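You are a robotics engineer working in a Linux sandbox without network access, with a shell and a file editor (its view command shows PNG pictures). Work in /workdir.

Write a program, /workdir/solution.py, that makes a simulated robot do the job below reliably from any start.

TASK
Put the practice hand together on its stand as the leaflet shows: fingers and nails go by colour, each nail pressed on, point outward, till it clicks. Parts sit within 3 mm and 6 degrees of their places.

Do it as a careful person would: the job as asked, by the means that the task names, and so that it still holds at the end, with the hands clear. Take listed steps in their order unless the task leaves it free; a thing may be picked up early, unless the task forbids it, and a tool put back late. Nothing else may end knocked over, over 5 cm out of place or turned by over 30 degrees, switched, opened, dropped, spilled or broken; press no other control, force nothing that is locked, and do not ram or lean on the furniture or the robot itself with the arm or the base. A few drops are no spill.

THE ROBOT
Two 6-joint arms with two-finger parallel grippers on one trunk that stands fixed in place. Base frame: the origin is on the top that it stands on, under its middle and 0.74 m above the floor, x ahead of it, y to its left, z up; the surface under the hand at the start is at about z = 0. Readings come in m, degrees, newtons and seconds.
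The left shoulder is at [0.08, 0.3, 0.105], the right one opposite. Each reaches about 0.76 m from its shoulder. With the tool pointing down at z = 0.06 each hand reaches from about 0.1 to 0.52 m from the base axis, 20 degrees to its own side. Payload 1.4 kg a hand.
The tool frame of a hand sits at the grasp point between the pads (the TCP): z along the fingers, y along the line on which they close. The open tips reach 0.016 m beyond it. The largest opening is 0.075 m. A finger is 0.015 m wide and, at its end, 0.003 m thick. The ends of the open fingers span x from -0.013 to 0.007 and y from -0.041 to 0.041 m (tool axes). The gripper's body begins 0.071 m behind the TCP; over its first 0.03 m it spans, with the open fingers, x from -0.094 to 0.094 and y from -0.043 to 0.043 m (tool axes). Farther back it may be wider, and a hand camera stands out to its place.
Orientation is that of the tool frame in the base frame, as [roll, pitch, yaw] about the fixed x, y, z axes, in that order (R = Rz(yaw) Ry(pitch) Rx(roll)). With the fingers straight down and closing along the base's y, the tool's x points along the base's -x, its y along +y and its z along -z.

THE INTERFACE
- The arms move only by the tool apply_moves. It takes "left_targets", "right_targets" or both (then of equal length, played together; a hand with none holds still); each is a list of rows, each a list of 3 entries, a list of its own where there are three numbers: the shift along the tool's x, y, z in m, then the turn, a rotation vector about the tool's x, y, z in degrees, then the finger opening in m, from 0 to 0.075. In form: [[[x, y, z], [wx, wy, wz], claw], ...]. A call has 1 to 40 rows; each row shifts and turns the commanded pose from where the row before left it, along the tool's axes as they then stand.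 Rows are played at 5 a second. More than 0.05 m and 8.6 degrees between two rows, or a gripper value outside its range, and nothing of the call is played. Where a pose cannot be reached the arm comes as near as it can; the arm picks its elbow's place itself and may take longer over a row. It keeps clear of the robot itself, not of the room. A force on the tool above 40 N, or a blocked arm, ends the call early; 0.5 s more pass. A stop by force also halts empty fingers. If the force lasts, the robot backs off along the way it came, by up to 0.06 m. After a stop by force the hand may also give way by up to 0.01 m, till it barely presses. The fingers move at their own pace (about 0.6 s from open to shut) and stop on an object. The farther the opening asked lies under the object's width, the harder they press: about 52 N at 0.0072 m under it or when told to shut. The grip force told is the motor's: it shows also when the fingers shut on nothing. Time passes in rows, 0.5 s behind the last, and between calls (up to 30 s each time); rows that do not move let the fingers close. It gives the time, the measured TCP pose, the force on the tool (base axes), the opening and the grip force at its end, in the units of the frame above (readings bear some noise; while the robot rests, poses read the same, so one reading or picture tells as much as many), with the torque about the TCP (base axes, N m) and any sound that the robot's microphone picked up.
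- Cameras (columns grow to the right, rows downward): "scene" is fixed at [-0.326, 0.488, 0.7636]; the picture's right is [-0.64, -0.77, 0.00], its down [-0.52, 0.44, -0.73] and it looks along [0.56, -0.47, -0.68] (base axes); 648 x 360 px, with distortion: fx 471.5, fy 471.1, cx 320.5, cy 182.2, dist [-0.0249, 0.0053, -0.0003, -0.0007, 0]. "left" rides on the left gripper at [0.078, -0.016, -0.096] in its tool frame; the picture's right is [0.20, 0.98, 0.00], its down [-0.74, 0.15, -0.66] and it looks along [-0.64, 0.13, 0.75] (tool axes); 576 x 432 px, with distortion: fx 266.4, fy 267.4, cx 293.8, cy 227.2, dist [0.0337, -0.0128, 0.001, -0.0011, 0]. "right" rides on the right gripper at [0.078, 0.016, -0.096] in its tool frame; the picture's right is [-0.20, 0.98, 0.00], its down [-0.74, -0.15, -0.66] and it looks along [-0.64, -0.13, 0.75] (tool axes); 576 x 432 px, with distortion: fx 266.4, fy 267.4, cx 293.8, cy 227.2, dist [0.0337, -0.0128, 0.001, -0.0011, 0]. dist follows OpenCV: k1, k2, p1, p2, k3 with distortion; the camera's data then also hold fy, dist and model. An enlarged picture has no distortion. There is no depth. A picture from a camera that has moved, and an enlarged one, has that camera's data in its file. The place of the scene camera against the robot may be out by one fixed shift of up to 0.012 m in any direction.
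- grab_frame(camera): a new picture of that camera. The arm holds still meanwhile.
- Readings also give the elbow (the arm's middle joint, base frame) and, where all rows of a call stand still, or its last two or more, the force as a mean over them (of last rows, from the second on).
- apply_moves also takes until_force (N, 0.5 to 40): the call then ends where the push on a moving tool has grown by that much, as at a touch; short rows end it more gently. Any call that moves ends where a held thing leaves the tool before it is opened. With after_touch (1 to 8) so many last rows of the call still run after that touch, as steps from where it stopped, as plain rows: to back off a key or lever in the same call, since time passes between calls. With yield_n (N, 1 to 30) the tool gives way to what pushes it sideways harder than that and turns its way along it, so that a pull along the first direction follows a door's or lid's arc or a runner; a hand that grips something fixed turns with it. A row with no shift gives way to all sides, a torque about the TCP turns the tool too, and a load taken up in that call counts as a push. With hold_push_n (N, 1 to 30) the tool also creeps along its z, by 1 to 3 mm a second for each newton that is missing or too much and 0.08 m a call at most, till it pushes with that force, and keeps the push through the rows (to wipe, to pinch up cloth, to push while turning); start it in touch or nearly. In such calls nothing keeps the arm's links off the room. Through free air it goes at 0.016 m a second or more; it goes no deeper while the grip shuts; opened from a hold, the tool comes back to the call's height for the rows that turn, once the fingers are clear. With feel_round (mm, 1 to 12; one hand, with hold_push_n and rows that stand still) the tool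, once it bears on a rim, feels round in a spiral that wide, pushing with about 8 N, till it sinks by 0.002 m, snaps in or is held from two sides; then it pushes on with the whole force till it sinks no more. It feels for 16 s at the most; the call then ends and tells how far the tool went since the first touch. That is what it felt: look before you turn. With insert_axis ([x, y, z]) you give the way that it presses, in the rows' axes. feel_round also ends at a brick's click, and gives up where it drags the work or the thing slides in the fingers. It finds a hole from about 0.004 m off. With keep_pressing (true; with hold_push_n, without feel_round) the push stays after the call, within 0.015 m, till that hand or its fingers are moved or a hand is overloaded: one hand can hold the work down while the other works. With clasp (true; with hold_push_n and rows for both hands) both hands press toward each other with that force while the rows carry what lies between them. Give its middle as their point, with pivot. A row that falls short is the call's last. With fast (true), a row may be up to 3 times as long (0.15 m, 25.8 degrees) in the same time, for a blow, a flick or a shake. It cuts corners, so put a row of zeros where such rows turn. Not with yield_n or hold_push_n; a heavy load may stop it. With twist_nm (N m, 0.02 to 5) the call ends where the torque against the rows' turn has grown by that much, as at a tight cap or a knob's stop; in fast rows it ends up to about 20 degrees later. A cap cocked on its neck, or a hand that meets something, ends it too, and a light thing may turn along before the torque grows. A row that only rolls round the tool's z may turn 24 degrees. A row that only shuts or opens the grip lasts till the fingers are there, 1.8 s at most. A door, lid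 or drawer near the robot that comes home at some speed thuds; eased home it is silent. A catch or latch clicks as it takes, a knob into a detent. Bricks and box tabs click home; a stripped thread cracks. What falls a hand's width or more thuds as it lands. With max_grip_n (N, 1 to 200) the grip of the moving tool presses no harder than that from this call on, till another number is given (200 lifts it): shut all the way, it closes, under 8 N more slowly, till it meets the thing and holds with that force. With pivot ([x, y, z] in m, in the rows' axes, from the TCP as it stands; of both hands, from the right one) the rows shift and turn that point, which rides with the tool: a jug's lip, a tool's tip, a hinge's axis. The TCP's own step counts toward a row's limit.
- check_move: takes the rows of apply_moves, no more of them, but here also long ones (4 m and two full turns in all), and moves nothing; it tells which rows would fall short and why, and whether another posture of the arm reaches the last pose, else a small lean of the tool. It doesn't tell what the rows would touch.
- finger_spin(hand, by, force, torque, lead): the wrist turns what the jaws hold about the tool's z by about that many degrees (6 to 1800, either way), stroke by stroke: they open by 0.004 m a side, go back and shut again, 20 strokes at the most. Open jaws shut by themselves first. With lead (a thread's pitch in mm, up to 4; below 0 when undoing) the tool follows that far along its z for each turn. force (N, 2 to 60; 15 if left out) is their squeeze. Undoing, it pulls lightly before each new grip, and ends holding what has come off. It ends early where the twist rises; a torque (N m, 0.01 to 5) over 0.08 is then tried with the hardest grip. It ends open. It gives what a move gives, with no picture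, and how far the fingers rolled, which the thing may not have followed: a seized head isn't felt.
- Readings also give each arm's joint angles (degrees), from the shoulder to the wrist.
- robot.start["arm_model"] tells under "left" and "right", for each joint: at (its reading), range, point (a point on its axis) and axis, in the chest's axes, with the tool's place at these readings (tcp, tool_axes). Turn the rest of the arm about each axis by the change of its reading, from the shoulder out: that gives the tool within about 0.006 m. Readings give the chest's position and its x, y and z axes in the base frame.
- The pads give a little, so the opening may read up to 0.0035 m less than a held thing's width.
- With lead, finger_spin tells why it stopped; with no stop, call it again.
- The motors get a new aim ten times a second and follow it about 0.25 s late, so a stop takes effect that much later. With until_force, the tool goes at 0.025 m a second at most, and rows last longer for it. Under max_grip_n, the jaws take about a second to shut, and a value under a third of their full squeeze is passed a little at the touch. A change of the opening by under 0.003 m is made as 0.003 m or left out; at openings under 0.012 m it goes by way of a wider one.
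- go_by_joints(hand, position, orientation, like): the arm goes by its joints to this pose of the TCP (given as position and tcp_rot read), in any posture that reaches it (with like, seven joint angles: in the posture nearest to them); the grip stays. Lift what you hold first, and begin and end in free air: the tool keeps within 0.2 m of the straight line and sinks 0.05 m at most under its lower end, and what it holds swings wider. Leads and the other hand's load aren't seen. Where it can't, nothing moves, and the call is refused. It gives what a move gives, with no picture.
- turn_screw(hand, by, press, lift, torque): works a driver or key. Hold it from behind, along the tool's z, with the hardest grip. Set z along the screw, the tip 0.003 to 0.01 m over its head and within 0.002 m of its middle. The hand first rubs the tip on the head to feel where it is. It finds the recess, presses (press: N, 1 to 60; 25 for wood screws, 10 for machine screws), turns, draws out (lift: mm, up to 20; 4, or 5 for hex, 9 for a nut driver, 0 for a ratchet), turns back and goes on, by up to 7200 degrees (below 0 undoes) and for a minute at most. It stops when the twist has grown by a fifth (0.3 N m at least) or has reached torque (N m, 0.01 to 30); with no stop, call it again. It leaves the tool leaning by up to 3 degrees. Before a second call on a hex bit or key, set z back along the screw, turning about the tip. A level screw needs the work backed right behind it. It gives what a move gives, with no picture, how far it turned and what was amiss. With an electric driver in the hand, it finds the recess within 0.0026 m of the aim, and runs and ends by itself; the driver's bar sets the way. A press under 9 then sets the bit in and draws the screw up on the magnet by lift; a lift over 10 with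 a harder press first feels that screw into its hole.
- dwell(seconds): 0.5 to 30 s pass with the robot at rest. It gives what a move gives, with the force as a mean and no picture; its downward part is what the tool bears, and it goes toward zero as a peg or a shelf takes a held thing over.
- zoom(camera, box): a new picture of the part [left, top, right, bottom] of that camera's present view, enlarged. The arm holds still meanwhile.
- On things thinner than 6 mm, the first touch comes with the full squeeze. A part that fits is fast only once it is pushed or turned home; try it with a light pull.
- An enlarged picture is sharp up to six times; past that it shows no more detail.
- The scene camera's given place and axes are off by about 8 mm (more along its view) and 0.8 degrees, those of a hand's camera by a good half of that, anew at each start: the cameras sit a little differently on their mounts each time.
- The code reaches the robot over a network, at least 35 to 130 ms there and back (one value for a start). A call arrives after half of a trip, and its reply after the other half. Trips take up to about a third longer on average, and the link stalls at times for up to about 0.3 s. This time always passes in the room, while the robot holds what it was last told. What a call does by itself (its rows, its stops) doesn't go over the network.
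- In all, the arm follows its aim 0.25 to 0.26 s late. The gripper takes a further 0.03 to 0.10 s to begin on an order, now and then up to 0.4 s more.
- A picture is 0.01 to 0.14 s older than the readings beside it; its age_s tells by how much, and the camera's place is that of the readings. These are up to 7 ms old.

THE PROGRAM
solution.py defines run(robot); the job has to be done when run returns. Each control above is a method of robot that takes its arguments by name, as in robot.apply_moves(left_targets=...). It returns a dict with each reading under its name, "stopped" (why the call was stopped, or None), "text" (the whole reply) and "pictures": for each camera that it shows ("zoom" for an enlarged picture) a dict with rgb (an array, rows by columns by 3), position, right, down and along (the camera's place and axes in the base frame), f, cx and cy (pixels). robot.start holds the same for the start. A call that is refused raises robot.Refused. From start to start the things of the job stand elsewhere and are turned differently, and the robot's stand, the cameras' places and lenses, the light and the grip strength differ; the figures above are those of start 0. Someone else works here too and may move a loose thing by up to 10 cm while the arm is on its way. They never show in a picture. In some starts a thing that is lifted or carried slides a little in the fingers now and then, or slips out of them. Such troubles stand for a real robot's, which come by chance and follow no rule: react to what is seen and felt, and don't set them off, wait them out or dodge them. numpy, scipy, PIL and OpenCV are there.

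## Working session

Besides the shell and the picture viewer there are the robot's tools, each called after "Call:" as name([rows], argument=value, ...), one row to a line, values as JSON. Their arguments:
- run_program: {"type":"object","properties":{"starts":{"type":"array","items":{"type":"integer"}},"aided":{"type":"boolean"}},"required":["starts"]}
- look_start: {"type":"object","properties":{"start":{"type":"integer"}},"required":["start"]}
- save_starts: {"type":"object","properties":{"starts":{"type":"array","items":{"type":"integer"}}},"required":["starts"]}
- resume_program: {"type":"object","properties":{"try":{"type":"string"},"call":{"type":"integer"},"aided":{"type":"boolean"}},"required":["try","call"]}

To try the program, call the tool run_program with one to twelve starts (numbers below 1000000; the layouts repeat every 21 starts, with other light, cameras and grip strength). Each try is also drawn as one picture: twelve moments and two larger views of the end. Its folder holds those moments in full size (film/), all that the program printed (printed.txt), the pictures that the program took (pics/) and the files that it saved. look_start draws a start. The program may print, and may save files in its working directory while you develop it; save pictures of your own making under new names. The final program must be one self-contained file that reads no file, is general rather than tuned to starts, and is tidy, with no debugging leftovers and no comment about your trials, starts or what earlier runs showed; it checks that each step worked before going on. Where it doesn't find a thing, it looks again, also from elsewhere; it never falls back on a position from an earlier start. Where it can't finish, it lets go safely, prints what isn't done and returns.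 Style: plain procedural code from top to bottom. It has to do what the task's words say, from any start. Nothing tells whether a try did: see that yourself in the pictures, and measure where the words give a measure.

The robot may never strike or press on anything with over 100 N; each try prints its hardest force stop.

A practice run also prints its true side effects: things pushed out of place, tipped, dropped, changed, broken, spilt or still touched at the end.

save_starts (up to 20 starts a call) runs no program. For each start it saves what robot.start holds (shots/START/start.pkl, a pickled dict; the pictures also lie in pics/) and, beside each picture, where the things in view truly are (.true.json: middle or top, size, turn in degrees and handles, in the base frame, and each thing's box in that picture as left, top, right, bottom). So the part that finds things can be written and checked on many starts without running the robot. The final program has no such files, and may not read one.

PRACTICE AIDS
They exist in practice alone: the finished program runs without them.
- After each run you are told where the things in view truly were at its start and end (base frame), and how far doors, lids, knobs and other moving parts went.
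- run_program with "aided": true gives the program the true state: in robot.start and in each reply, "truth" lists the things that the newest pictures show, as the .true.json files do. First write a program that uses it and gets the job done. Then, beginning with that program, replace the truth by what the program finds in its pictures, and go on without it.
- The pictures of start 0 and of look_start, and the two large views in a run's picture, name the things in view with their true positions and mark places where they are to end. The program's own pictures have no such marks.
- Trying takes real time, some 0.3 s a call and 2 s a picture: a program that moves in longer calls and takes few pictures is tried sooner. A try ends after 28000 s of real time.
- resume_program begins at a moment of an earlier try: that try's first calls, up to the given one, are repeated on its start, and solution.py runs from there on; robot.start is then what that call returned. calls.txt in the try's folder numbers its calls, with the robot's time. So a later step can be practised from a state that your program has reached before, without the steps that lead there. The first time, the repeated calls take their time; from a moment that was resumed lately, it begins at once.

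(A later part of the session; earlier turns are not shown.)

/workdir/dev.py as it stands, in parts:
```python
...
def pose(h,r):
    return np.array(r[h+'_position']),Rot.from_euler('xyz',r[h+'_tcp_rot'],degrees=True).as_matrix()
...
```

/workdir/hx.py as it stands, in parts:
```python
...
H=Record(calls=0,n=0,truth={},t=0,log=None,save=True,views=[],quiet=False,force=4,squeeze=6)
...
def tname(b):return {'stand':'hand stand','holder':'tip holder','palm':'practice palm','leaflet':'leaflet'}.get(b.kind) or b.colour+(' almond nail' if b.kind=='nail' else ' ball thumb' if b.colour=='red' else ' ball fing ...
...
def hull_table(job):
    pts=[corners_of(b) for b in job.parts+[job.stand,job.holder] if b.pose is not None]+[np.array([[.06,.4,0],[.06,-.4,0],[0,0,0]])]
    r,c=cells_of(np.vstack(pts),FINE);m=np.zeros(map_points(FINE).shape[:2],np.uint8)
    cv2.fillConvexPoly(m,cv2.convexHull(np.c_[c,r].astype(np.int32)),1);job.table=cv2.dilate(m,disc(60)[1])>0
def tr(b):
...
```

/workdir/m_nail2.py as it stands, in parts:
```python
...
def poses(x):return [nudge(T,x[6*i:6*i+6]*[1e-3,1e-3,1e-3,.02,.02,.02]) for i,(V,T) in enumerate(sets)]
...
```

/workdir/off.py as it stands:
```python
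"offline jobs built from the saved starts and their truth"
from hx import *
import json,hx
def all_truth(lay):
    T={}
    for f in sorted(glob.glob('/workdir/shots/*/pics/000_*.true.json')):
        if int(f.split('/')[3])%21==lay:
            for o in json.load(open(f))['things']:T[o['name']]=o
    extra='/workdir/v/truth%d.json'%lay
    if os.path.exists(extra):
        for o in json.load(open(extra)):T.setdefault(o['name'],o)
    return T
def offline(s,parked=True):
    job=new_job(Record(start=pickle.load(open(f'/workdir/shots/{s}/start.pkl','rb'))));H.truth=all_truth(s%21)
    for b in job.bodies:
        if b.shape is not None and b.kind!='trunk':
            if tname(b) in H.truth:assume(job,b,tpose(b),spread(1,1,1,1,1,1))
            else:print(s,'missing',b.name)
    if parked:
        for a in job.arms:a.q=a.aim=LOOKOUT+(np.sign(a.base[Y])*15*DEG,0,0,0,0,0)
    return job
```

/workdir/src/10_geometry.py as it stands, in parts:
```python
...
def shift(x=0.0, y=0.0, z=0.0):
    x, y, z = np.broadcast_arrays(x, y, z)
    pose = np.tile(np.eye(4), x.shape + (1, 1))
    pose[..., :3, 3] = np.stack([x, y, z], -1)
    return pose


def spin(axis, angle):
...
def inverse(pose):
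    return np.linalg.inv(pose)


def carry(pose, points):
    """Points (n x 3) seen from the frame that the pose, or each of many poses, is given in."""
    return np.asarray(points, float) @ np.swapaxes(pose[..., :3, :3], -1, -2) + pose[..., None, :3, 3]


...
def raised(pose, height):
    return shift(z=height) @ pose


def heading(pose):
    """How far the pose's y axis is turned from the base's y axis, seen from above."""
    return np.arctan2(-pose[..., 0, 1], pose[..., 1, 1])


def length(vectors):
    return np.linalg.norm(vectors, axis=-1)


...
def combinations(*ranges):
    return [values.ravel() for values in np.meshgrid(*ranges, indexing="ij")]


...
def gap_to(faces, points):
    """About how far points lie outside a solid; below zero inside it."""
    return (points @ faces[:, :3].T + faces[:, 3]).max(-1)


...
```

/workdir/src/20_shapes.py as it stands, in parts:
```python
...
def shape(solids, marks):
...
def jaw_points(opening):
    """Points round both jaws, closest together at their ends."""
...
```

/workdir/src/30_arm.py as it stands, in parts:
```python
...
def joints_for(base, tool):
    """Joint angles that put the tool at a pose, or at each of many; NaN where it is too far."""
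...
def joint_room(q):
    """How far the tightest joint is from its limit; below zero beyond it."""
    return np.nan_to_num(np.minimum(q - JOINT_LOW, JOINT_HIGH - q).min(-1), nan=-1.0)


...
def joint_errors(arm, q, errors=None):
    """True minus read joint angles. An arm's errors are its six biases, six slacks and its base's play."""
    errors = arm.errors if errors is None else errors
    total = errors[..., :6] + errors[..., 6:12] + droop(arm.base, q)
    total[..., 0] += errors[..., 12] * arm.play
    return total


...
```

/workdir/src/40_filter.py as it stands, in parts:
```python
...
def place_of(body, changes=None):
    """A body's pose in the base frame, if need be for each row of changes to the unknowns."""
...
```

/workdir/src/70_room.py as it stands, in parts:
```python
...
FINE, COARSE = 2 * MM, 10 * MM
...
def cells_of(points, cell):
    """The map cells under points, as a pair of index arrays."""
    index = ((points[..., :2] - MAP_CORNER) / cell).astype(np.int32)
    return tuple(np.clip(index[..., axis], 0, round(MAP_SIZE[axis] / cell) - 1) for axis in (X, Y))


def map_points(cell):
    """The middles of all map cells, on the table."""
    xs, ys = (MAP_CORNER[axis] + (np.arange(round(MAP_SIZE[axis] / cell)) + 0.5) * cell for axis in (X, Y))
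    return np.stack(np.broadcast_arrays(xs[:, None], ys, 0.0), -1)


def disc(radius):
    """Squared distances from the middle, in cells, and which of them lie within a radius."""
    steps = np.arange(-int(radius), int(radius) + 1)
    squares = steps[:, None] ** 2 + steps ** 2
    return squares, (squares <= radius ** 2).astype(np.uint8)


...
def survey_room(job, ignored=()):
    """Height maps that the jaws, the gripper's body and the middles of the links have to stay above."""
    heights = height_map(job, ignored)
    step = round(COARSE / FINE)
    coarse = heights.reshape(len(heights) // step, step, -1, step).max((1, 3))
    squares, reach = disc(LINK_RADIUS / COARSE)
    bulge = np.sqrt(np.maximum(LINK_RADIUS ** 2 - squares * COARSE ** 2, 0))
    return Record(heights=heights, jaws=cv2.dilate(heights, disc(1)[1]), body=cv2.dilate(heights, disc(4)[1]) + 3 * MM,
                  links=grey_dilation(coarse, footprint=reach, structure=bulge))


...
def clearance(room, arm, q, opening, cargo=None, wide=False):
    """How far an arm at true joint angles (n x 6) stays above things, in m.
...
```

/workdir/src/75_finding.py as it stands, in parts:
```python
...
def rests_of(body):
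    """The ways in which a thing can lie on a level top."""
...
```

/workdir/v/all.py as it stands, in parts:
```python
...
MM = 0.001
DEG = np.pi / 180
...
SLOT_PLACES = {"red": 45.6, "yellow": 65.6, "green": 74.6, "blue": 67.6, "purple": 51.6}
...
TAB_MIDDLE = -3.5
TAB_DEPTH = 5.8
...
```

```bash
cd /workdir/runs && for s in 1 7 13; do echo == $s; grep -v "\] snap\|TEXT\|\] fit" 026_start$s/log.txt | cut -c1-170; done; grep -h "TEXT" 026_start*/log.txt | cut -d' ' -f3- | sort | uniq -c | sort -rn | head
```

```text
== 1
[45] right [-0.5 -0.9  0.3  0.7  0.1 -1. ]
[79] left [-1.7 -2.6  1.6 -3.9 -1.9  0.1]
[82] guesses green nail [('4/3', np.float64(0.58)), ('5/3', np.float64(0.51)), ('5/0', np.float64(0.47)), ('4/0', np.float64(0.4)), ('1/3', np.float64(0.4))]
[87] guesses green nail [('4/3', np.float64(1.17)), ('5/3', np.float64(1.1)), ('1/3', np.float64(0.89)), ('5/0', np.float64(0.76)), ('1/0', np.float64(0.75))]
[87] identified green nail [ 380.2   66.5    5.7 -128.9    0.5 -172.5] T [377.  70.   6.] yaw 52 tilt 170
[87] CHECKPOINT 48
[101] drag left [-0.2  0.2] touch [693.9  81.2  20.3] [ 684.6   85.7   34.1   74.6  -39.7 -175. ] [-13.6  63.7  41.5  35.2   6.2 -88.6]
[109] touch [-4.6  2.  -7.4  0.8  1.6  0.2] T [712.  81.  11.] yaw -6 tilt 0
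[111] dragging [ -5.2  -0.6 -21.5   0.9   2.4  -0.2] [656.3 105.6   0. ] T [708.  83.  11.] yaw -7 tilt 0
[113] dragging [ -5.1  -0.8 -20.3   0.9   2.2  -0. ] [623.3 131.    1.2] T [708.  83.  11.] yaw -7 tilt 0
[115] dragging [ -5.5  -1.1 -19.4   0.8   2.5  -0.2] [589.7 156.1   1.9] T [708.  83.  11.] yaw -7 tilt 0
[117] dragging [ -6.2  -1.1 -18.4   0.9   2.6  -0.2] [555.9 181.7   2.8] T [708.  83.  11.] yaw -7 tilt 0
[118] dragging [ -6.9   0.3 -17.9   0.8   2.8  -0. ] [522.  208.7   3.2] T [708.  83.  11.] yaw -7 tilt 0
[120] dragging [ -7.9   0.8 -17.6   0.6   3.4  -0. ] [487.8 234.7   3.3] T [708.  83.  11.] yaw -7 tilt 0
[122] DRAG palm True
[134] CHECKPOINT 78
[144] drag left [-0.1  0.1] touch [691.9  84.3  20.5] [ 682.8   87.1   35.5 -132.1   32.4 -161.7] [-24.7  64.1  40.3  39.7  -8.5 104.8]
[158] touch [-4.1  0.1 -7.3  0.3  1.4 -0.2] T [708.  83.  10.] yaw -7 tilt 0
[159] dragging [  2.7 -10.3  -8.8  -1.1  -0.6  -1.5] [673.2  96.2  14.3] T [706.  85.  11.] yaw -8 tilt 0
[161] dragging [ -4.1  -8.2 -20.1  -0.3   2.3  -1.3] [642.9 120.7   2.5] T [703.  86.  11.] yaw -8 tilt 0
[162] dragging [ -3.7  -9.8 -19.6  -0.3   2.3  -1.6] [620.4 141.2   3. ] T [703.  86.  11.] yaw -8 tilt 0
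[164] dragging [ -4.2  -9.8 -19.   -0.6   2.5  -1.8] [597.  163.1   3.6] T [703.  86.  11.] yaw -8 tilt 0
[165] dragging [ -4.5  -8.6 -18.6  -0.8   2.6  -1.8] [573.8 186.3   3.9] T [703.  86.  11.] yaw -8 tilt 0
[166] dragging [ -4.8  -8.6 -18.   -0.6   2.9  -1.6] [550.6 208.6   4.4] T [703.  86.  11.] yaw -8 tilt 0
[168] DRAG palm True
[180] CHECKPOINT 110
[180] upright left left over 75.03856241268257 lowest -6.16947926420433 -0.004
[208] down [ 361.9  231.8   15.1   -6.6  -80.9 -173.3] T [356. 235.  15.] yaw 166 tilt 100
[209] stroke [ 0.  -0.1  0.3 -0.  -0.1 -0.1] T [356. 235.  15.] yaw 166 tilt 100
[210] stroke [ 0.9  3.7  1.2 -0.5 -0.1 -0.2] T [357. 238.  16.] yaw 166 tilt 100
[212] stroke [ 1.7  8.6  3.3 -1.6  0.2 -0.5] T [357. 243.  18.] yaw 166 tilt 98
[214] stroke [ 3.9 13.8  3.2 -1.8 -0.1 -0.6] T [359. 248.  19.] yaw 165 tilt 98
[216] stroke [ 6.5 20.5  3.  -1.9 -0.5 -0.7] T [362. 255.  19.] yaw 165 tilt 98
[219] UPRIGHT green nail True
[225] guesses green nail [('4/3', np.float64(0.56)), ('5/3', np.float64(0.49)), ('1/0', np.float64(0.48)), ('5/0', np.float64(0.42)), ('4/0', np.float64(0.38))]
[231] guesses green nail [('4/3', np.float64(1.17)), ('5/3', np.float64(1.11)), ('1/3', np.float64(0.8)), ('5/0', np.float64(0.75)), ('4/0', np.float64(0.73))]
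[231] identified green nail [ 364.   242.7    5.3  -37.2   -1.1 -170.4] T [357. 243.   6.] yaw 144 tilt 170
[231] CHECKPOINT 149
== 7
[41] right [-1.5 -1.4  1.8  1.8  3.6 -1.3]
[79] left [-1.1 -2.3  1.1 -2.3  0.7 -0.4]
[82] guesses red nail [('4/3', np.float64(0.83)), ('1/3', np.float64(0.73)), ('5/3', np.float64(0.68)), ('3/3', np.float64(0.58)), ('0/3', np.float64(0.53))]
[88] guesses red nail [('4/3', np.float64(1.56)), ('5/3', np.float64(1.28)), ('1/3', np.float64(1.17)), ('3/3', np.float64(1.1)), ('1/0', np.float64(0.78))]
[88] identified red nail [ 292.9  138.8    6.3   62.6    0.2 -169.6] T [293. 142.   6.] yaw -117 tilt 170
[92] guesses purple nail [('2/0', np.float64(0.7)), ('1/0', np.float64(0.69)), ('0/0', np.float64(0.68)), ('5/0', np.float64(0.64)), ('2/3', np.float64(0.39))]
[99] guesses purple nail [('2/0', np.float64(1.38)), ('1/0', np.float64(1.21)), ('0/0', np.float64(1.18)), ('5/0', np.float64(1.08)), ('2/3', np.float64(0.75))]
[99] identified purple nail [172.6 -36.8   7.6 -73.4  -0.3 -41.2] T [174. -36.   5.] yaw -72 tilt 42
[99] CHECKPOINT 51
[120] drag right [-0.1  0.2] touch [702.1 -37.   20.5] [ 692.1  -41.4   34.   125.4  -42.3 -173.5] [ 25.9  66.7  37.7  32.9   0.1 -96.9]
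[127] touch [-3.4 -3.7 -9.8 -0.3  1.5 -0.4] T [720. -30.  10.] yaw -162 tilt 0
[128] dragging [  6.2 -20.8  -9.7  -1.9   0.3  -2.8] [691.1 -30.6  12.7] T [720. -30.  10.] yaw -162 tilt 0
[130] dragging [ -7.5 -17.5 -28.7  -2.9   4.2  -1.8] [659.7   0.6  -7. ] T [718. -28.  11.] yaw -163 tilt 0
[132] dragging [ -2.7 -25.5 -28.8  -4.1   3.6  -3.3] [647.9  20.2  -7.1] T [718. -28.  11.] yaw -163 tilt 0
[133] dragging [ -7.2 -19.5 -28.8  -3.9   3.9  -2.1] [626.4  54.3  -7.1] T [718. -28.  11.] yaw -163 tilt 0
[135] dragging [ -8.7 -19.9 -29.   -4.    4.4  -1.8] [607.9  82.   -7.5] T [718. -28.  11.] yaw -163 tilt 0
[136] dragging [ -8.  -19.8 -28.5  -3.8   4.3  -1.6] [591.7 110.1  -6.9] T [718. -28.  11.] yaw -163 tilt 0
[138] DRAG palm True
[161] CHECKPOINT 85
[181] drag right [-0.   0.1] touch [700.2 -35.1  20.5] [ 689.6  -42.4   31.9  132.9  -53.6 -175.7] [  23.    56.2   65.7    5.2  -11.7 -101.9]
[188] touch [ -5.7  -3.8 -13.9  -0.7   2.3  -0.2] T [718. -28.  10.] yaw -163 tilt 0
[189] dragging [ -2.9 -17.3 -13.9  -1.4   2.8  -2.1] [692.6 -30.2   8.2] T [718. -28.  10.] yaw -163 tilt 0
[190] dragging [ -3.8 -14.9 -13.   -1.5   2.8  -2.2] [688.1  -5.4   9.1] T [718. -26.  10.] yaw -164 tilt 0
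[191] dragging [ -7.3 -13.6 -18.2  -2.    3.4  -1.7] [680.6  18.3   3.7] T [718. -25.  10.] yaw -164 tilt 0
[193] dragging [ -9.9 -19.  -31.8  -3.3   5.5  -2. ] [673.9  35.1 -10.4] T [718. -25.  11.] yaw -164 tilt 0
[194] dragging [ -8.7 -21.3 -31.4  -3.5   5.2  -2.5] [671.5  55.1 -10. ] T [718. -25.  11.] yaw -164 tilt 0
[195] dragging [ -5.7 -22.5 -30.6  -3.6   5.   -2.7] [670.7  76.3  -9.1] T [718. -25.  11.] yaw -164 tilt 0
[197] DRAG palm True
[219] CHECKPOINT 119
[219] upright left left over 98.60369551023946 lowest -5.490768748210412 -0.004
[244] down [ 363.3  261.7   13.1   -3.5  -55.9 -172.6] T [361. 270.  13.] yaw 172 tilt 124
[245] stroke [ 3.   0.9 -0.1  0.1 -0.8 -0. ] T [361. 270.  13.] yaw 171 tilt 124
[247] stroke [ 2.5  2.8 -0.1 -1.1 -0.1 -0.1] T [361. 270.  13.] yaw 171 tilt 123
[248] stroke [ 3.   6.1 -0.3 -2.4  0.2 -0. ] T [361. 273.  13.] yaw 171 tilt 121
[250] stroke [ 4.6  9.9 -0.7 -3.1 -0.1 -0. ] T [362. 276.  13.] yaw 171 tilt 120
[252] stroke [ 5.5 14.8 -0.9 -3.7  0.4  0.3] T [362. 280.  13.] yaw 171 tilt 119
[255] UPRIGHT red nail True
[257] guesses red nail [('4/3', np.float64(0.78)), ('5/3', np.float64(0.57)), ('1/3', np.float64(0.48)), ('2/3', np.float64(0.42)), ('5/0', np.float64(0.4))]
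[266] guesses red nail [('4/3', np.float64(1.6)), ('5/3', np.float64(1.15)), ('1/3', np.float64(0.88)), ('5/0', np.float64(0.85)), ('1/0', np.float64(0.8))]
[266] identified red nail [ 364.3  265.8    7.1    7.    -0.8 -171.7] T [361. 271.   6.] yaw -172 tilt 170
[266] CHECKPOINT 158
[266] UPRIGHT purple nail False
[275] guesses purple nail [('1/0', np.float64(0.67)), ('0/0', np.float64(0.67)), ('2/0', np.float64(0.65)), ('5/0', np.float64(0.63)), ('4/0', np.float64(0.49))]
[282] guesses purple nail [('2/0', np.float64(1.34)), ('1/0', np.float64(1.16)), ('0/0', np.float64(1.14)), ('5/0', np.float64(0.99)), ('4/0', np.float64(0.86))]
[282] identified purple nail [174.6 -37.1   8.8 -72.6  -1.1 -43.3] T [174. -36.   5.] yaw -72 tilt 42
[282] CHECKPOINT 164
== 13
[45] right [-0.5 -0.7 -0.3  0.1 -1.7  1.6]
[81] left [-0.3 -0.9 -0.1 -1.4 -1.1  5.2]
[81] CHECKPOINT 42
[105] drag right [-0.1 -0.1] touch [ 673.8 -537.8   16.2] [ 665.2 -533.    30.3   72.4  -37.8 -175.2] [-15.6  61.3  45.9  35.2   6.  -88.5]
[112] touch [-5.3  2.  -7.9  0.6  1.4 -0. ] T [ 679. -539.    8.] yaw 129 tilt 0
[113] dragging [ 2.2 19.1 -7.   1.4  1.1  1.8] [ 666.3 -536.2   10.8] T [ 679. -539.    8.] yaw 129 tilt 0
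[114] dragging [ -2.5  13.9 -12.1   2.6   1.7   1.7] [ 652.8 -560.3    5.5] T [ 679. -546.    8.] yaw 129 tilt 0
[116] dragging [-10.7   9.3 -21.8   3.    3.4   0.6] [ 635.5 -584.2   -4.4] T [ 677. -550.    8.] yaw 129 tilt 0
[117] dragging [ -4.5  21.6 -21.3   3.4   3.4   1.9] [ 633.1 -590.7   -4. ] T [ 677. -550.    8.] yaw 129 tilt 0
[118] dragging [ -8.3  15.4 -21.1   3.4   3.3   1.1] [ 620.6 -616.2   -3.8] T [ 677. -550.    8.] yaw 129 tilt 0
[120] dragging [ -3.3  19.  -21.6   3.7   3.2   1.5] [ 617.  -631.6   -4.2] T [ 677. -550.    8.] yaw 129 tilt 0
[122] DRAG red finger True
[133] CHECKPOINT 75
[142] drag right [-0.1 -0.1] touch [ 672.4 -548.2   16.2] [ 665.1 -541.8   30.6 -131.3   36.9  173.8] [-20.7  62.5  40.8  43.5  18.1 107.2]
[155] touch [-1.7  1.5 -6.4  0.4  0.5  0.2] T [ 677. -549.    8.] yaw 129 tilt 2
[156] dragging [ 6.6 13.4 -6.1  1.3 -0.3  1.6] [ 668.5 -550.5   11.8] T [ 677. -550.    8.] yaw 129 tilt 0
[158] dragging [11.4 21.8 -5.7  2.1 -0.9  2.9] [ 662.9 -556.9   12.1] T [ 672. -555.    8.] yaw 130 tilt 0
[159] dragging [11.2 21.8 -6.   2.3 -0.7  3. ] [ 652.2 -572.1   11.7] T [ 665. -567.    8.] yaw 129 tilt 0
[160] dragging [11.1 22.4 -4.9  2.4 -0.9  3.1] [ 641.6 -586.7   12.8] T [ 657. -578.    8.] yaw 128 tilt 0
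[161] dragging [  5.   18.2 -11.    2.6   0.5   2.5] [ 624.5 -606.1    6.4] T [ 652. -590.    8.] yaw 128 tilt 0
[163] dragging [  8.2  21.  -10.6   2.7   0.1   3.1] [ 617.3 -618.4    6.7] T [ 648. -598.    8.] yaw 127 tilt 0
[165] DRAG red finger True
[175] CHECKPOINT 106
[184] guesses yellow nail [('0/0', np.float64(0.77)), ('1/0', np.float64(0.72)), ('3/0', np.float64(0.6)), ('5/3', np.float64(0.54)), ('4/3', np.float64(0.5))]
[190] guesses yellow nail [('0/0', np.float64(1.55)), ('1/0', np.float64(1.5)), ('3/0', np.float64(1.36)), ('5/3', np.float64(0.88)), ('4/3', np.float64(0.85))]
[190] identified yellow nail [ 615.1 -524.6    4.2 -164.9  -23.6   -1.1] T [ 616. -529.    6.] yaw -162 tilt 24
[190] drag right [-0.1 -0. ] touch [ 615.1 -524.7   10.7] [ 609.3 -522.1   26.2   79.8  -23.2 -177. ] [-17.8  55.8  50.   50.8  -0.  -97. ]
[203] touch [-2.   1.9 -2.6  0.8  0.4  0.1] T [ 614. -527.    6.] yaw -162 tilt 7
[204] dragging [ 6.2  2.6 -1.9  0.2 -0.9  0.6] [ 610.5 -522.9    9.1] T [ 614. -527.    7.] yaw -161 tilt 15
[205] dragging [ -2.4   5.3 -12.6   1.1   1.4   0.4] [ 590.7 -520.3   -1.8] T [ 610. -527.    5.] yaw -166 tilt 42
[206] dragging [  4.9   5.6 -11.7   0.8  -0.1   0.9] [ 587.7 -520.3   -0.9] T [ 610. -527.    5.] yaw -166 tilt 42
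[207] dragging [  6.5   6.4 -11.4   0.8  -0.4   1.4] [ 578.7 -519.8   -0.6] T [ 610. -527.    5.] yaw -166 tilt 42
[209] dragging [  6.6   6.9 -11.4   1.2  -0.3   1.4] [ 568.1 -519.4   -0.6] T [ 610. -527.    5.] yaw -166 tilt 42
[210] dragging [  7.7   7.3 -10.4   1.3  -0.2   1.7] [ 558.6 -519.3    0.3] T [ 610. -527.    5.] yaw -166 tilt 42
[212] DRAG yellow nail True
[216] guesses yellow nail [('3/0', np.float64(0.73)), ('1/0', np.float64(0.62)), ('4/0', np.float64(0.57)), ('4/3', np.float64(0.45)), ('5/0', np.float64(0.35))]
[220] guesses yellow nail [('3/0', np.float64(1.45)), ('1/0', np.float64(1.27)), ('4/0', np.float64(1.17)), ('4/3', np.float64(0.81)), ('5/3', np.float64(0.78))]
[220] identified yellow nail [ 608.1 -526.5    1.9 -165.    -0.3   43.2] T [ 610. -527.    5.] yaw -166 tilt 42
[220] CHECKPOINT 136
[226] guesses yellow nail [('3/0', np.float64(0.63)), ('1/0', np.float64(0.63)), ('0/0', np.float64(0.59)), ('4/0', np.float64(0.54)), ('5/0', np.float64(0.41))]
[232] guesses yellow nail [('3/0', np.float64(1.37)), ('1/0', np.float64(1.23)), ('0/0', np.float64(1.15)), ('4/0', np.float64(1.02)), ('2/3', np.float64(0.84))]
[232] identified yellow nail [ 609.2 -525.3    4.9 -166.2    1.6   41.6] T [ 610. -527.    5.] yaw -166 tilt 42
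[232] DRAG yellow nail False
[235] guesses yellow nail [('3/0', np.float64(0.75)), ('1/0', np.float64(0.62)), ('5/3', np.float64(0.51)), ('2/3', np.float64(0.5)), ('1/3', np.float64(0.43))]
[242] guesses yellow nail [('3/0', np.float64(1.46)), ('1/0', np.float64(1.32)), ('4/0', np.float64(1.06)), ('5/3', np.float64(0.86)), ('2/3', np.float64(0.78))]
[242] identified yellow nail [ 608.  -526.     3.4 -164.2    0.3   42. ] T [ 610. -527.    5.] yaw -166 tilt 42
[242] CHECKPOINT 146
[247] guesses purple nail [('0/0', np.float64(0.86)), ('1/0', np.float64(0.75)), ('4/0', np.float64(0.74)), ('5/0', np.float64(0.7)), ('3/0', np.float64(0.61))]
[254] guesses purple nail [('0/0', np.float64(1.41)), ('1/0', np.float64(1.28)), ('4/0', np.float64(1.02)), ('5/0', np.float64(0.98)), ('3/0', np.float64(0.72))]
[254] identified purple nail [ 548.1 -430.7    3.9  167.7  -22.1    1.5] T [ 547. -431.    6.] yaw 168 tilt 24
[254] drag right [-0.  0.] touch [ 548.  -430.8   10.3] [ 545.8 -430.8   26.3 -109.9    7.8  178.1] [-19.4  48.2  59.   65.1   2.   90.4]
[261] touch [ 0.2 -0.6 -0.9  0.1  0.  -0.1] T [ 548. -430.    6.] yaw 167 tilt 16
[262] dragging [ 0.3 -0.7 -1.4  0.2  0.1 -0.1] [ 547.2 -431.6    9.5] T [ 548. -430.    6.] yaw 168 tilt 11
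[263] dragging [ 0.3 -0.2 -2.1  0.5  0.1 -0.2] [ 546.6 -430.7    8.8] T [ 547. -429.    6.] yaw 168 tilt 4
[264] dragging [ 1.   1.2 -1.8  0.4  0.1 -0. ] [ 546.8 -429.1    9.1] T [ 547. -429.    6.] yaw 169 tilt 4
[265] dragging [ 1.2  1.1 -1.9  0.5  0.2 -0. ] [ 546.5 -428.9    9. ] T [ 547. -429.    6.] yaw 169 tilt 7
[266] dragging [ 0.5  1.3 -2.2  0.5  0.2  0. ] [ 545.3 -428.4    8.8] T [ 546. -429.    6.] yaw 169 tilt 13
[266] dragging [ 0.2  1.3 -2.1  0.5  0.2 -0. ] [ 544.5 -428.1    8.8] T [ 546. -429.    6.] yaw 169 tilt 17
[268] DRAG purple nail True
[273] guesses purple nail [('3/0', np.float64(0.7)), ('1/0', np.float64(0.6)), ('4/0', np.float64(0.58)), ('2/0', np.float64(0.41)), ('3/3', np.float64(0.4))]
[279] guesses purple nail [('3/0', np.float64(1.39)), ('1/0', np.float64(1.23)), ('4/0', np.float64(1.02)), ('2/3', np.float64(0.75)), ('5/0', np.float64(0.71))]
[279] identified purple nail [ 541.9 -425.7    6.   168.6    1.    41.8] T [ 542. -428.    5.] yaw 169 tilt 42
[279] CHECKPOINT 175
[283] guesses purple nail [('3/0', np.float64(0.83)), ('1/0', np.float64(0.62)), ('4/0', np.float64(0.52)), ('4/3', np.float64(0.45)), ('5/0', np.float64(0.36))]
[290] guesses purple nail [('3/0', np.float64(1.53)), ('1/0', np.float64(1.15)), ('4/0', np.float64(1.05)), ('5/3', np.float64(0.73)), ('4/3', np.float64(0.72))]
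[290] identified purple nail [ 540.6 -428.6    3.9  169.3    1.3   43. ] T [ 542. -428.    5.] yaw 169 tilt 42
[290] DRAG purple nail False
[294] guesses purple nail [('3/0', np.float64(0.68)), ('4/0', np.float64(0.53)), ('0/0', np.float64(0.49)), ('1/0', np.float64(0.42)), ('2/0', np.float64(0.4))]
[301] guesses purple nail [('3/0', np.float64(1.39)), ('0/0', np.float64(1.01)), ('4/0', np.float64(0.91)), ('1/0', np.float64(0.84)), ('2/3', np.float64(0.73))]
[301] identified purple nail [ 541.5 -425.9    5.9  168.3    1.    43.8] T [ 542. -428.    5.] yaw 169 tilt 42
[301] CHECKPOINT 185
```

```bash
cd /workdir && cat > src/80_planning.py <<'EOF'


# ---------------------------------------------------------------- choosing grasps
# Few grasps reach both where a part lies and its seat. Where none does, the part is put down on a
# free spot and taken anew, by either hand. Costs count in such steps.

PAD = np.array([1.1, 0, 9.5]) * MM
# By kind: the part's width, the jaws' opening and their squeeze in N; how far it is lifted, how high it
# hovers before it is seated, how far it may then be rolled, and the point of it that goes in first.
HANDLING = {
    "palm": Record(width=0.046, opening=0.066, squeeze=40, rise=0.026, hover=0.020, roll=6 * DEG, key=(0, 0, 0)),
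    "finger": Record(width=0.017, opening=0.030, squeeze=30, rise=0.028, hover=0.024, roll=16 * DEG, key=(0, 0, 0)),
    "nail": Record(width=0.015, opening=0.025, squeeze=50, rise=0.024, hover=0.0083, roll=4 * DEG,
                   key=(0, TAB_MIDDLE * MM, -TAB_DEPTH * MM))}


def jaw_poses(turns, tilts, leans, width):
    """Tool poses round a thing of some width at the origin, with the jaws' lowest corner level with it.

    A tilt is about the closing line and lifts the camera; a lean is across it and lifts one jaw.
    """
    depth = 6 * MM * (np.cos(tilts) + np.abs(np.sin(tilts)))
    height = np.abs(np.sin(leans)) * width / 2
    return shift(z=height) @ spin(Z, turns) @ spin(X, leans) @ shift(z=depth) @ DOWN @ spin(Y, tilts) @ shift(*-PAD)


def grasps_of(body):
    """Tool poses in a part's frame that take it across its width, and what each costs for its lean."""
    if body.kind == "palm":
        places, most_tilt, most_lean = (-45, -54, -62), 36, 0
    elif body.kind == "finger":
        places, most_tilt, most_lean = (0.55 * SLOT_PLACES[body.colour] + 3,), 36, 32
    else:
        places, most_tilt, most_lean = (-2.5,), 54, 32
    places, turns, tilts, leans = combinations(places, (-90, 90), np.arange(-most_tilt, most_tilt + 1, 9),
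                                               np.arange(-most_lean, most_lean + 1, 8))
    floors = np.minimum(0.6 - 0.2 * np.abs(leans), -0.8) - np.abs(tilts) / 45 if body.kind == "nail" else 2.5
    tools = shift(0, places * MM, floors * MM) @ jaw_poses(turns * DEG, tilts * DEG, leans * DEG, HANDLING[body.kind].width)
    gripper = carry(tools, np.vstack([jaw_points(HANDLING[body.kind].width + 5 * MM), GRIPPER_POINTS]))
    fits = (gap_to_shape(body, gripper) > 0).all(-1) | (body.kind != "palm")
    return Record(tools=tools[fits], costs=((leans / 16) ** 2 * 0.6 + np.abs(places - places[0]) / 60)[fits])


def gap_to_shape(body, points):
    return np.min([gap_to(faces, points) for faces in body.shape.solids], 0)


def strain(room, arm, body, tools, reserve=0.0):
    """What it costs an arm to work on a part at tool poses: endless where it is out of reach or blocked."""
    flat, handling = tools.reshape(-1, 4, 4), HANDLING[body.kind]
    q = joints_for(arm.base, np.stack([flat, raised(flat, handling.rise)]))
    spare = joint_room(q - joint_errors(arm, q)).min(0) + reserve
    gaps = np.full(len(flat), -1.0)
    for index in np.array_split(np.flatnonzero(spare > 0), len(flat) // 4000 + 1):
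        gaps[index] = clearance(room, arm, q[0, index], handling.opening) + reserve / DEG * MM
    costs = np.exp(-np.abs(spare) / (3 * DEG)) + 0.5 * np.exp(-np.abs(gaps) / (1.5 * MM))
    costs += 0.3 * ((np.arcsin(flat[:, Z, X]) - 8 * DEG) / (40 * DEG)) ** 4
    return np.where(gaps > 0, costs, np.inf).reshape(tools.shape[:-2])


def seat_of(body):
    return place_of(body.parent) @ body.seat


def seats_for(body):
    """The seat on the parent, also rolled a little either way, and what each roll costs."""
    handling, shares = HANDLING[body.kind], np.linspace(-1, 1, 5)
    key = shift(*handling.key)
    return body.seat @ key @ spin(Y, shares * handling.roll) @ inverse(key), 1.2 * shares ** 2


def seat_costs(room, arm, body, grasps, reserve=0.0):
    """What it costs an arm to seat a part that it holds by any of some grasps (seats x grasps)."""
    seats, costs = seats_for(body)
    tools = (place_of(body.parent) @ seats)[:, None] @ grasps
    tilts, leans = np.arcsin(grasps[:, Z, X]), np.arcsin(grasps[:, Z, Y])
    fussiness = 1.2 if body.kind == "nail" else 0.3
    costs = costs[:, None] + fussiness * (((tilts - 5 * DEG) / (28 * DEG)) ** 2 + (leans / (20 * DEG)) ** 4)
    return costs + strain(room, arm, body, tools, reserve)


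def family_of(job, body):
    """A body and all that sits on it."""
    return [body] + [each for part in job.parts if part.parent is body and part.seated for each in family_of(job, part)]


def free_spots(job, room, body, count):
    """Poses in which a part could lie on bare table, well away from all else."""
    crowded = cv2.dilate(((room.heights > 0) | ~job.table).astype(np.uint8), disc(0.016 / FINE)[1])
    places = map_points(FINE)[crowded == 0]
    places = places[np.min([length(places - arm.base * (1, 1, 0)) for arm in job.arms], 0) < 0.55]
    places = places[job.random.integers(len(places), size=6 * count)]
    spots = shift(*places.T) @ spin(Z, job.random.uniform(-np.pi, np.pi, len(places))) @ rests_of(body)[0]
    return spots[~crowded[cells_of(carry(spots, body.shape.points), FINE)].any(-1)][:count]


def plan_for(job, body):
    """What it costs to finish a part from each grasp of each arm, and from each of some free spots."""
    grasps, family = grasps_of(body), family_of(job, body)
    room, seat_room = survey_room(job, family), survey_room(job, family + [body.parent] * (body.kind == "nail"))
    spots = free_spots(job, room, body, 60000 // len(grasps.tools))[:600]
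    held = np.array([seat_costs(seat_room, arm, body, grasps.tools).min(0) for arm in job.arms])
    at_spots = np.stack([strain(room, arm, body, spots[:, None] @ grasps.tools) for arm in job.arms], 1)
    for _ in range(3):
        lying = np.sort((at_spots + grasps.costs + held).reshape(len(spots), -1), 1)[:, :2].mean(1) + 1
        held = np.minimum(held, (at_spots + lying[:, None, None]).min(0))
    return Record(room=room, seat_room=seat_room, grasps=grasps.tools, spots=spots, held=held + grasps.costs, lying=lying)


def pick_costs(job, plan, body, poses):
    """What it costs to finish a part that lies at poses (... x 4 x 4), by each arm and grasp (... x 2 x grasps)."""
    return np.stack([strain(plan.room, arm, body, poses[..., None, :, :] @ plan.grasps) for arm in job.arms], -2) + plan.held
EOF
python3 - <<'EOF'
def sub(f,a,b,n=1):
    s=open(f).read();assert s.count(a)>=1,(f,a);open(f,'w').write(s.replace(a,b) if n==0 else s.replace(a,b,n))
sub('src/70_room.py','''    return Record(heights=heights, jaws=cv2.dilate(heights, disc(1)[1]), body=''','''    jaws = cv2.dilate(heights, disc(1)[1])
    return Record(heights=heights, jaws=np.where(jaws > 0, jaws, -3 * MM), body=''')
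sub('hx.py','disc(60)[1]','disc(25)[1]')
EOF
cat > t2.py <<'EOF'
from off import *
def chain(job,b):
    plan=plan_for(job,b);P=b.pose;out=[]
    for step in range(5):
        c=pick_costs(job,plan,b,P)
        if not np.isfinite(c).any():
            if not np.isfinite(plan.held).any():return out+['NOSEAT']
            out+=['NOPICK>'];P=plan.spots[plan.lying.argmin()];continue
        i,g=np.unravel_index(c.argmin(),c.shape);a=job.arms[i];G=plan.grasps[g];l=round(abs(np.arcsin(G[2,1]))/DEG)
        out.append('%s%+d'%(a.side[0],round(np.arcsin(G[2,0])/DEG))+('/%d'%l if l else ''))
        s=seat_costs(plan.seat_room,a,b,G[None])[:,0]
        d=strain(plan.room,a,b,plan.spots@G)+plan.lying
        if s.min()<=d.min():return out+['R'*abs(s.argmin()-2)+'(%.1f)'%s.min()*int(s.min()>1)]
        P=plan.spots[d.argmin()]
    return out+['LOOP']
for s in map(int,sys.argv[1:]):
    job=offline(s);hull_table(job);t=time.time();o=[]
    for b in job.parts:
        if b.kind=='nail' and H.truth[tname(b)]['tilt']>100:b.pose=shift(*b.pose[:2,3])@spin(Z,heading(b.pose))@NAIL_AT_REST
        o.append(''.join(chain(job,b)));b.pose=seat_of(b);b.seated=True
    print(s,' '.join(o),'%.0fs'%(time.time()-t),flush=True)
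EOF
(python3 t2.py 0 1 2 3 4 5 6 7 8 9 10 > v/o1.txt 2>&1 &  python3 t2.py 11 12 13 14 15 16 17 18 19 20 > v/o2.txt 2>&1; wait); cat v/o1.txt v/o2.txt
```

```text
0 l+9 l+27 l+0 l+0/8 r+9R r+9/8 r-18l+0 r+18l+0 r-36l+0/8 r+18/8 r+9/8 9s
1 NOPICK>r+0R r-27 l-18 l-27 r-27/8 r-36(1.2) r+0 r+9/8 r+9/8 r+0l+9/8 r+45l+9/16RR(2.0) 9s
2 NOPICK>r+18 r+9 l-18 r-27/8 l-27/8 l+27r-36(1.2) r-9 r-9/8R l-9/8 NOPICK>l+9/8 l-17/16R(1.7) 9s
3 l+9r-9 r+0 r+9 r+0 r+18/8R r+0 r+9 r+9 r+9 r+9 r+9 9s
4 NOPICK>r+9R l-18 l-9 l+0/16 l-18/8 l+0/16 NOPICK>r+9 l+27l+0/8 l+0/8 r+27l+9/8 l+9/16 9s
5 l-9 l+0 l-9 r-18/8 l+0 r-18/8 l+9 r-9l+0 r+27l+0 NOPICK>l+0 l-36l+0 9s
6 NOPICK>r+0 l-27 l-18 r+0r+18 r-27/8 l+0r-27/8 r+9 r+9/8 r-18/8R(1.2) l-9/16 l+27r-26/16(2.1) 9s
7 NOPICK>r+0 r+0/8 l-18 r-27 l+27/8 l+0r-27 r+9/8 r+9 l+0/8R l-9/8R NOPICK>r-27/8(1.8) 9s
8 l+0 l-9 l+0 l-27 l+0 r+0l-9 r-27l+0 r-36l+9 l+0 r-9l+9 r-27/8l+9 9s
9 l-9l+0 r+0l+0 l+9 l+9 l+9 l+0 l+9 r+27l+9 l-27l+9 l+9 l+9 9s
10 l-9 r+0l+9 l+0 l+9l+0 r-27/8 r-9/8 l+9 r+9/8l+0 r-27l+0/8 r+18l-9 r+0/8 9s
11 l+18l+0 l+9 l+9 r+0/8 l+0 l+0/8 l+9/8 r+0/8 r+0/8 r+0/8 l+0 9s
12 l-9 l-36/8(1.2) r+18r+0 r+0r+0 r+9/8 r+0 r+0/8 r+27r+0 r+27r+0 NOPICK>r+0 r+0 9s
13 missing tip holder
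13 r+0 r+25/24r+9 r+0 r-36r+0 r+0 r-9r+0 r-9/8 r-51/16r+9 r+45r+9 r+9 r+9/8 9s
14 NOPICK>r+9 l+9r-9 l-18 l-18 l+9/8 l+0r-36(1.2) r+9 r+9/8 l+8/24l+0/8 l+0/8 l-17/16R(1.6) 9s
15 NOPICK>r+9 r+27 l-18 l-9/8 l+27 r-27/8 r+9/8 l-9 r+18 r-18l+9/8 l+0/16 9s
16 NOPICK>r+9 r-9 l-9 l-9/8 l-18/8 l+9r-36(1.2) l-9/8 l+0/8 l+0/8 l-9/8 l+36l+9/16R 9s
17 missing tip holder
17 l+0r-9 r+0/8 r+0 r+9/16 r+0 r+0 r+0/8 NOPICK>r+9 r+9 r-44/8r+9 r-45r+9 9s
18 l+9r+0 r-9/8 r+9 r+0r+0 r+18/8R r+9 r+0 r+9 r+9 r+9 r-27r+0 9s
19 l+0 l+9 l+9 r+18 l+9 l+9/8 l+0 r+0/8 r+0/8 l+0 l+0/8 9s
20 l-9 r+0 r+9 r-9/8 r+0 r+9 l+0/8 r+18/8 l+0 r+0 r+0 9s
```

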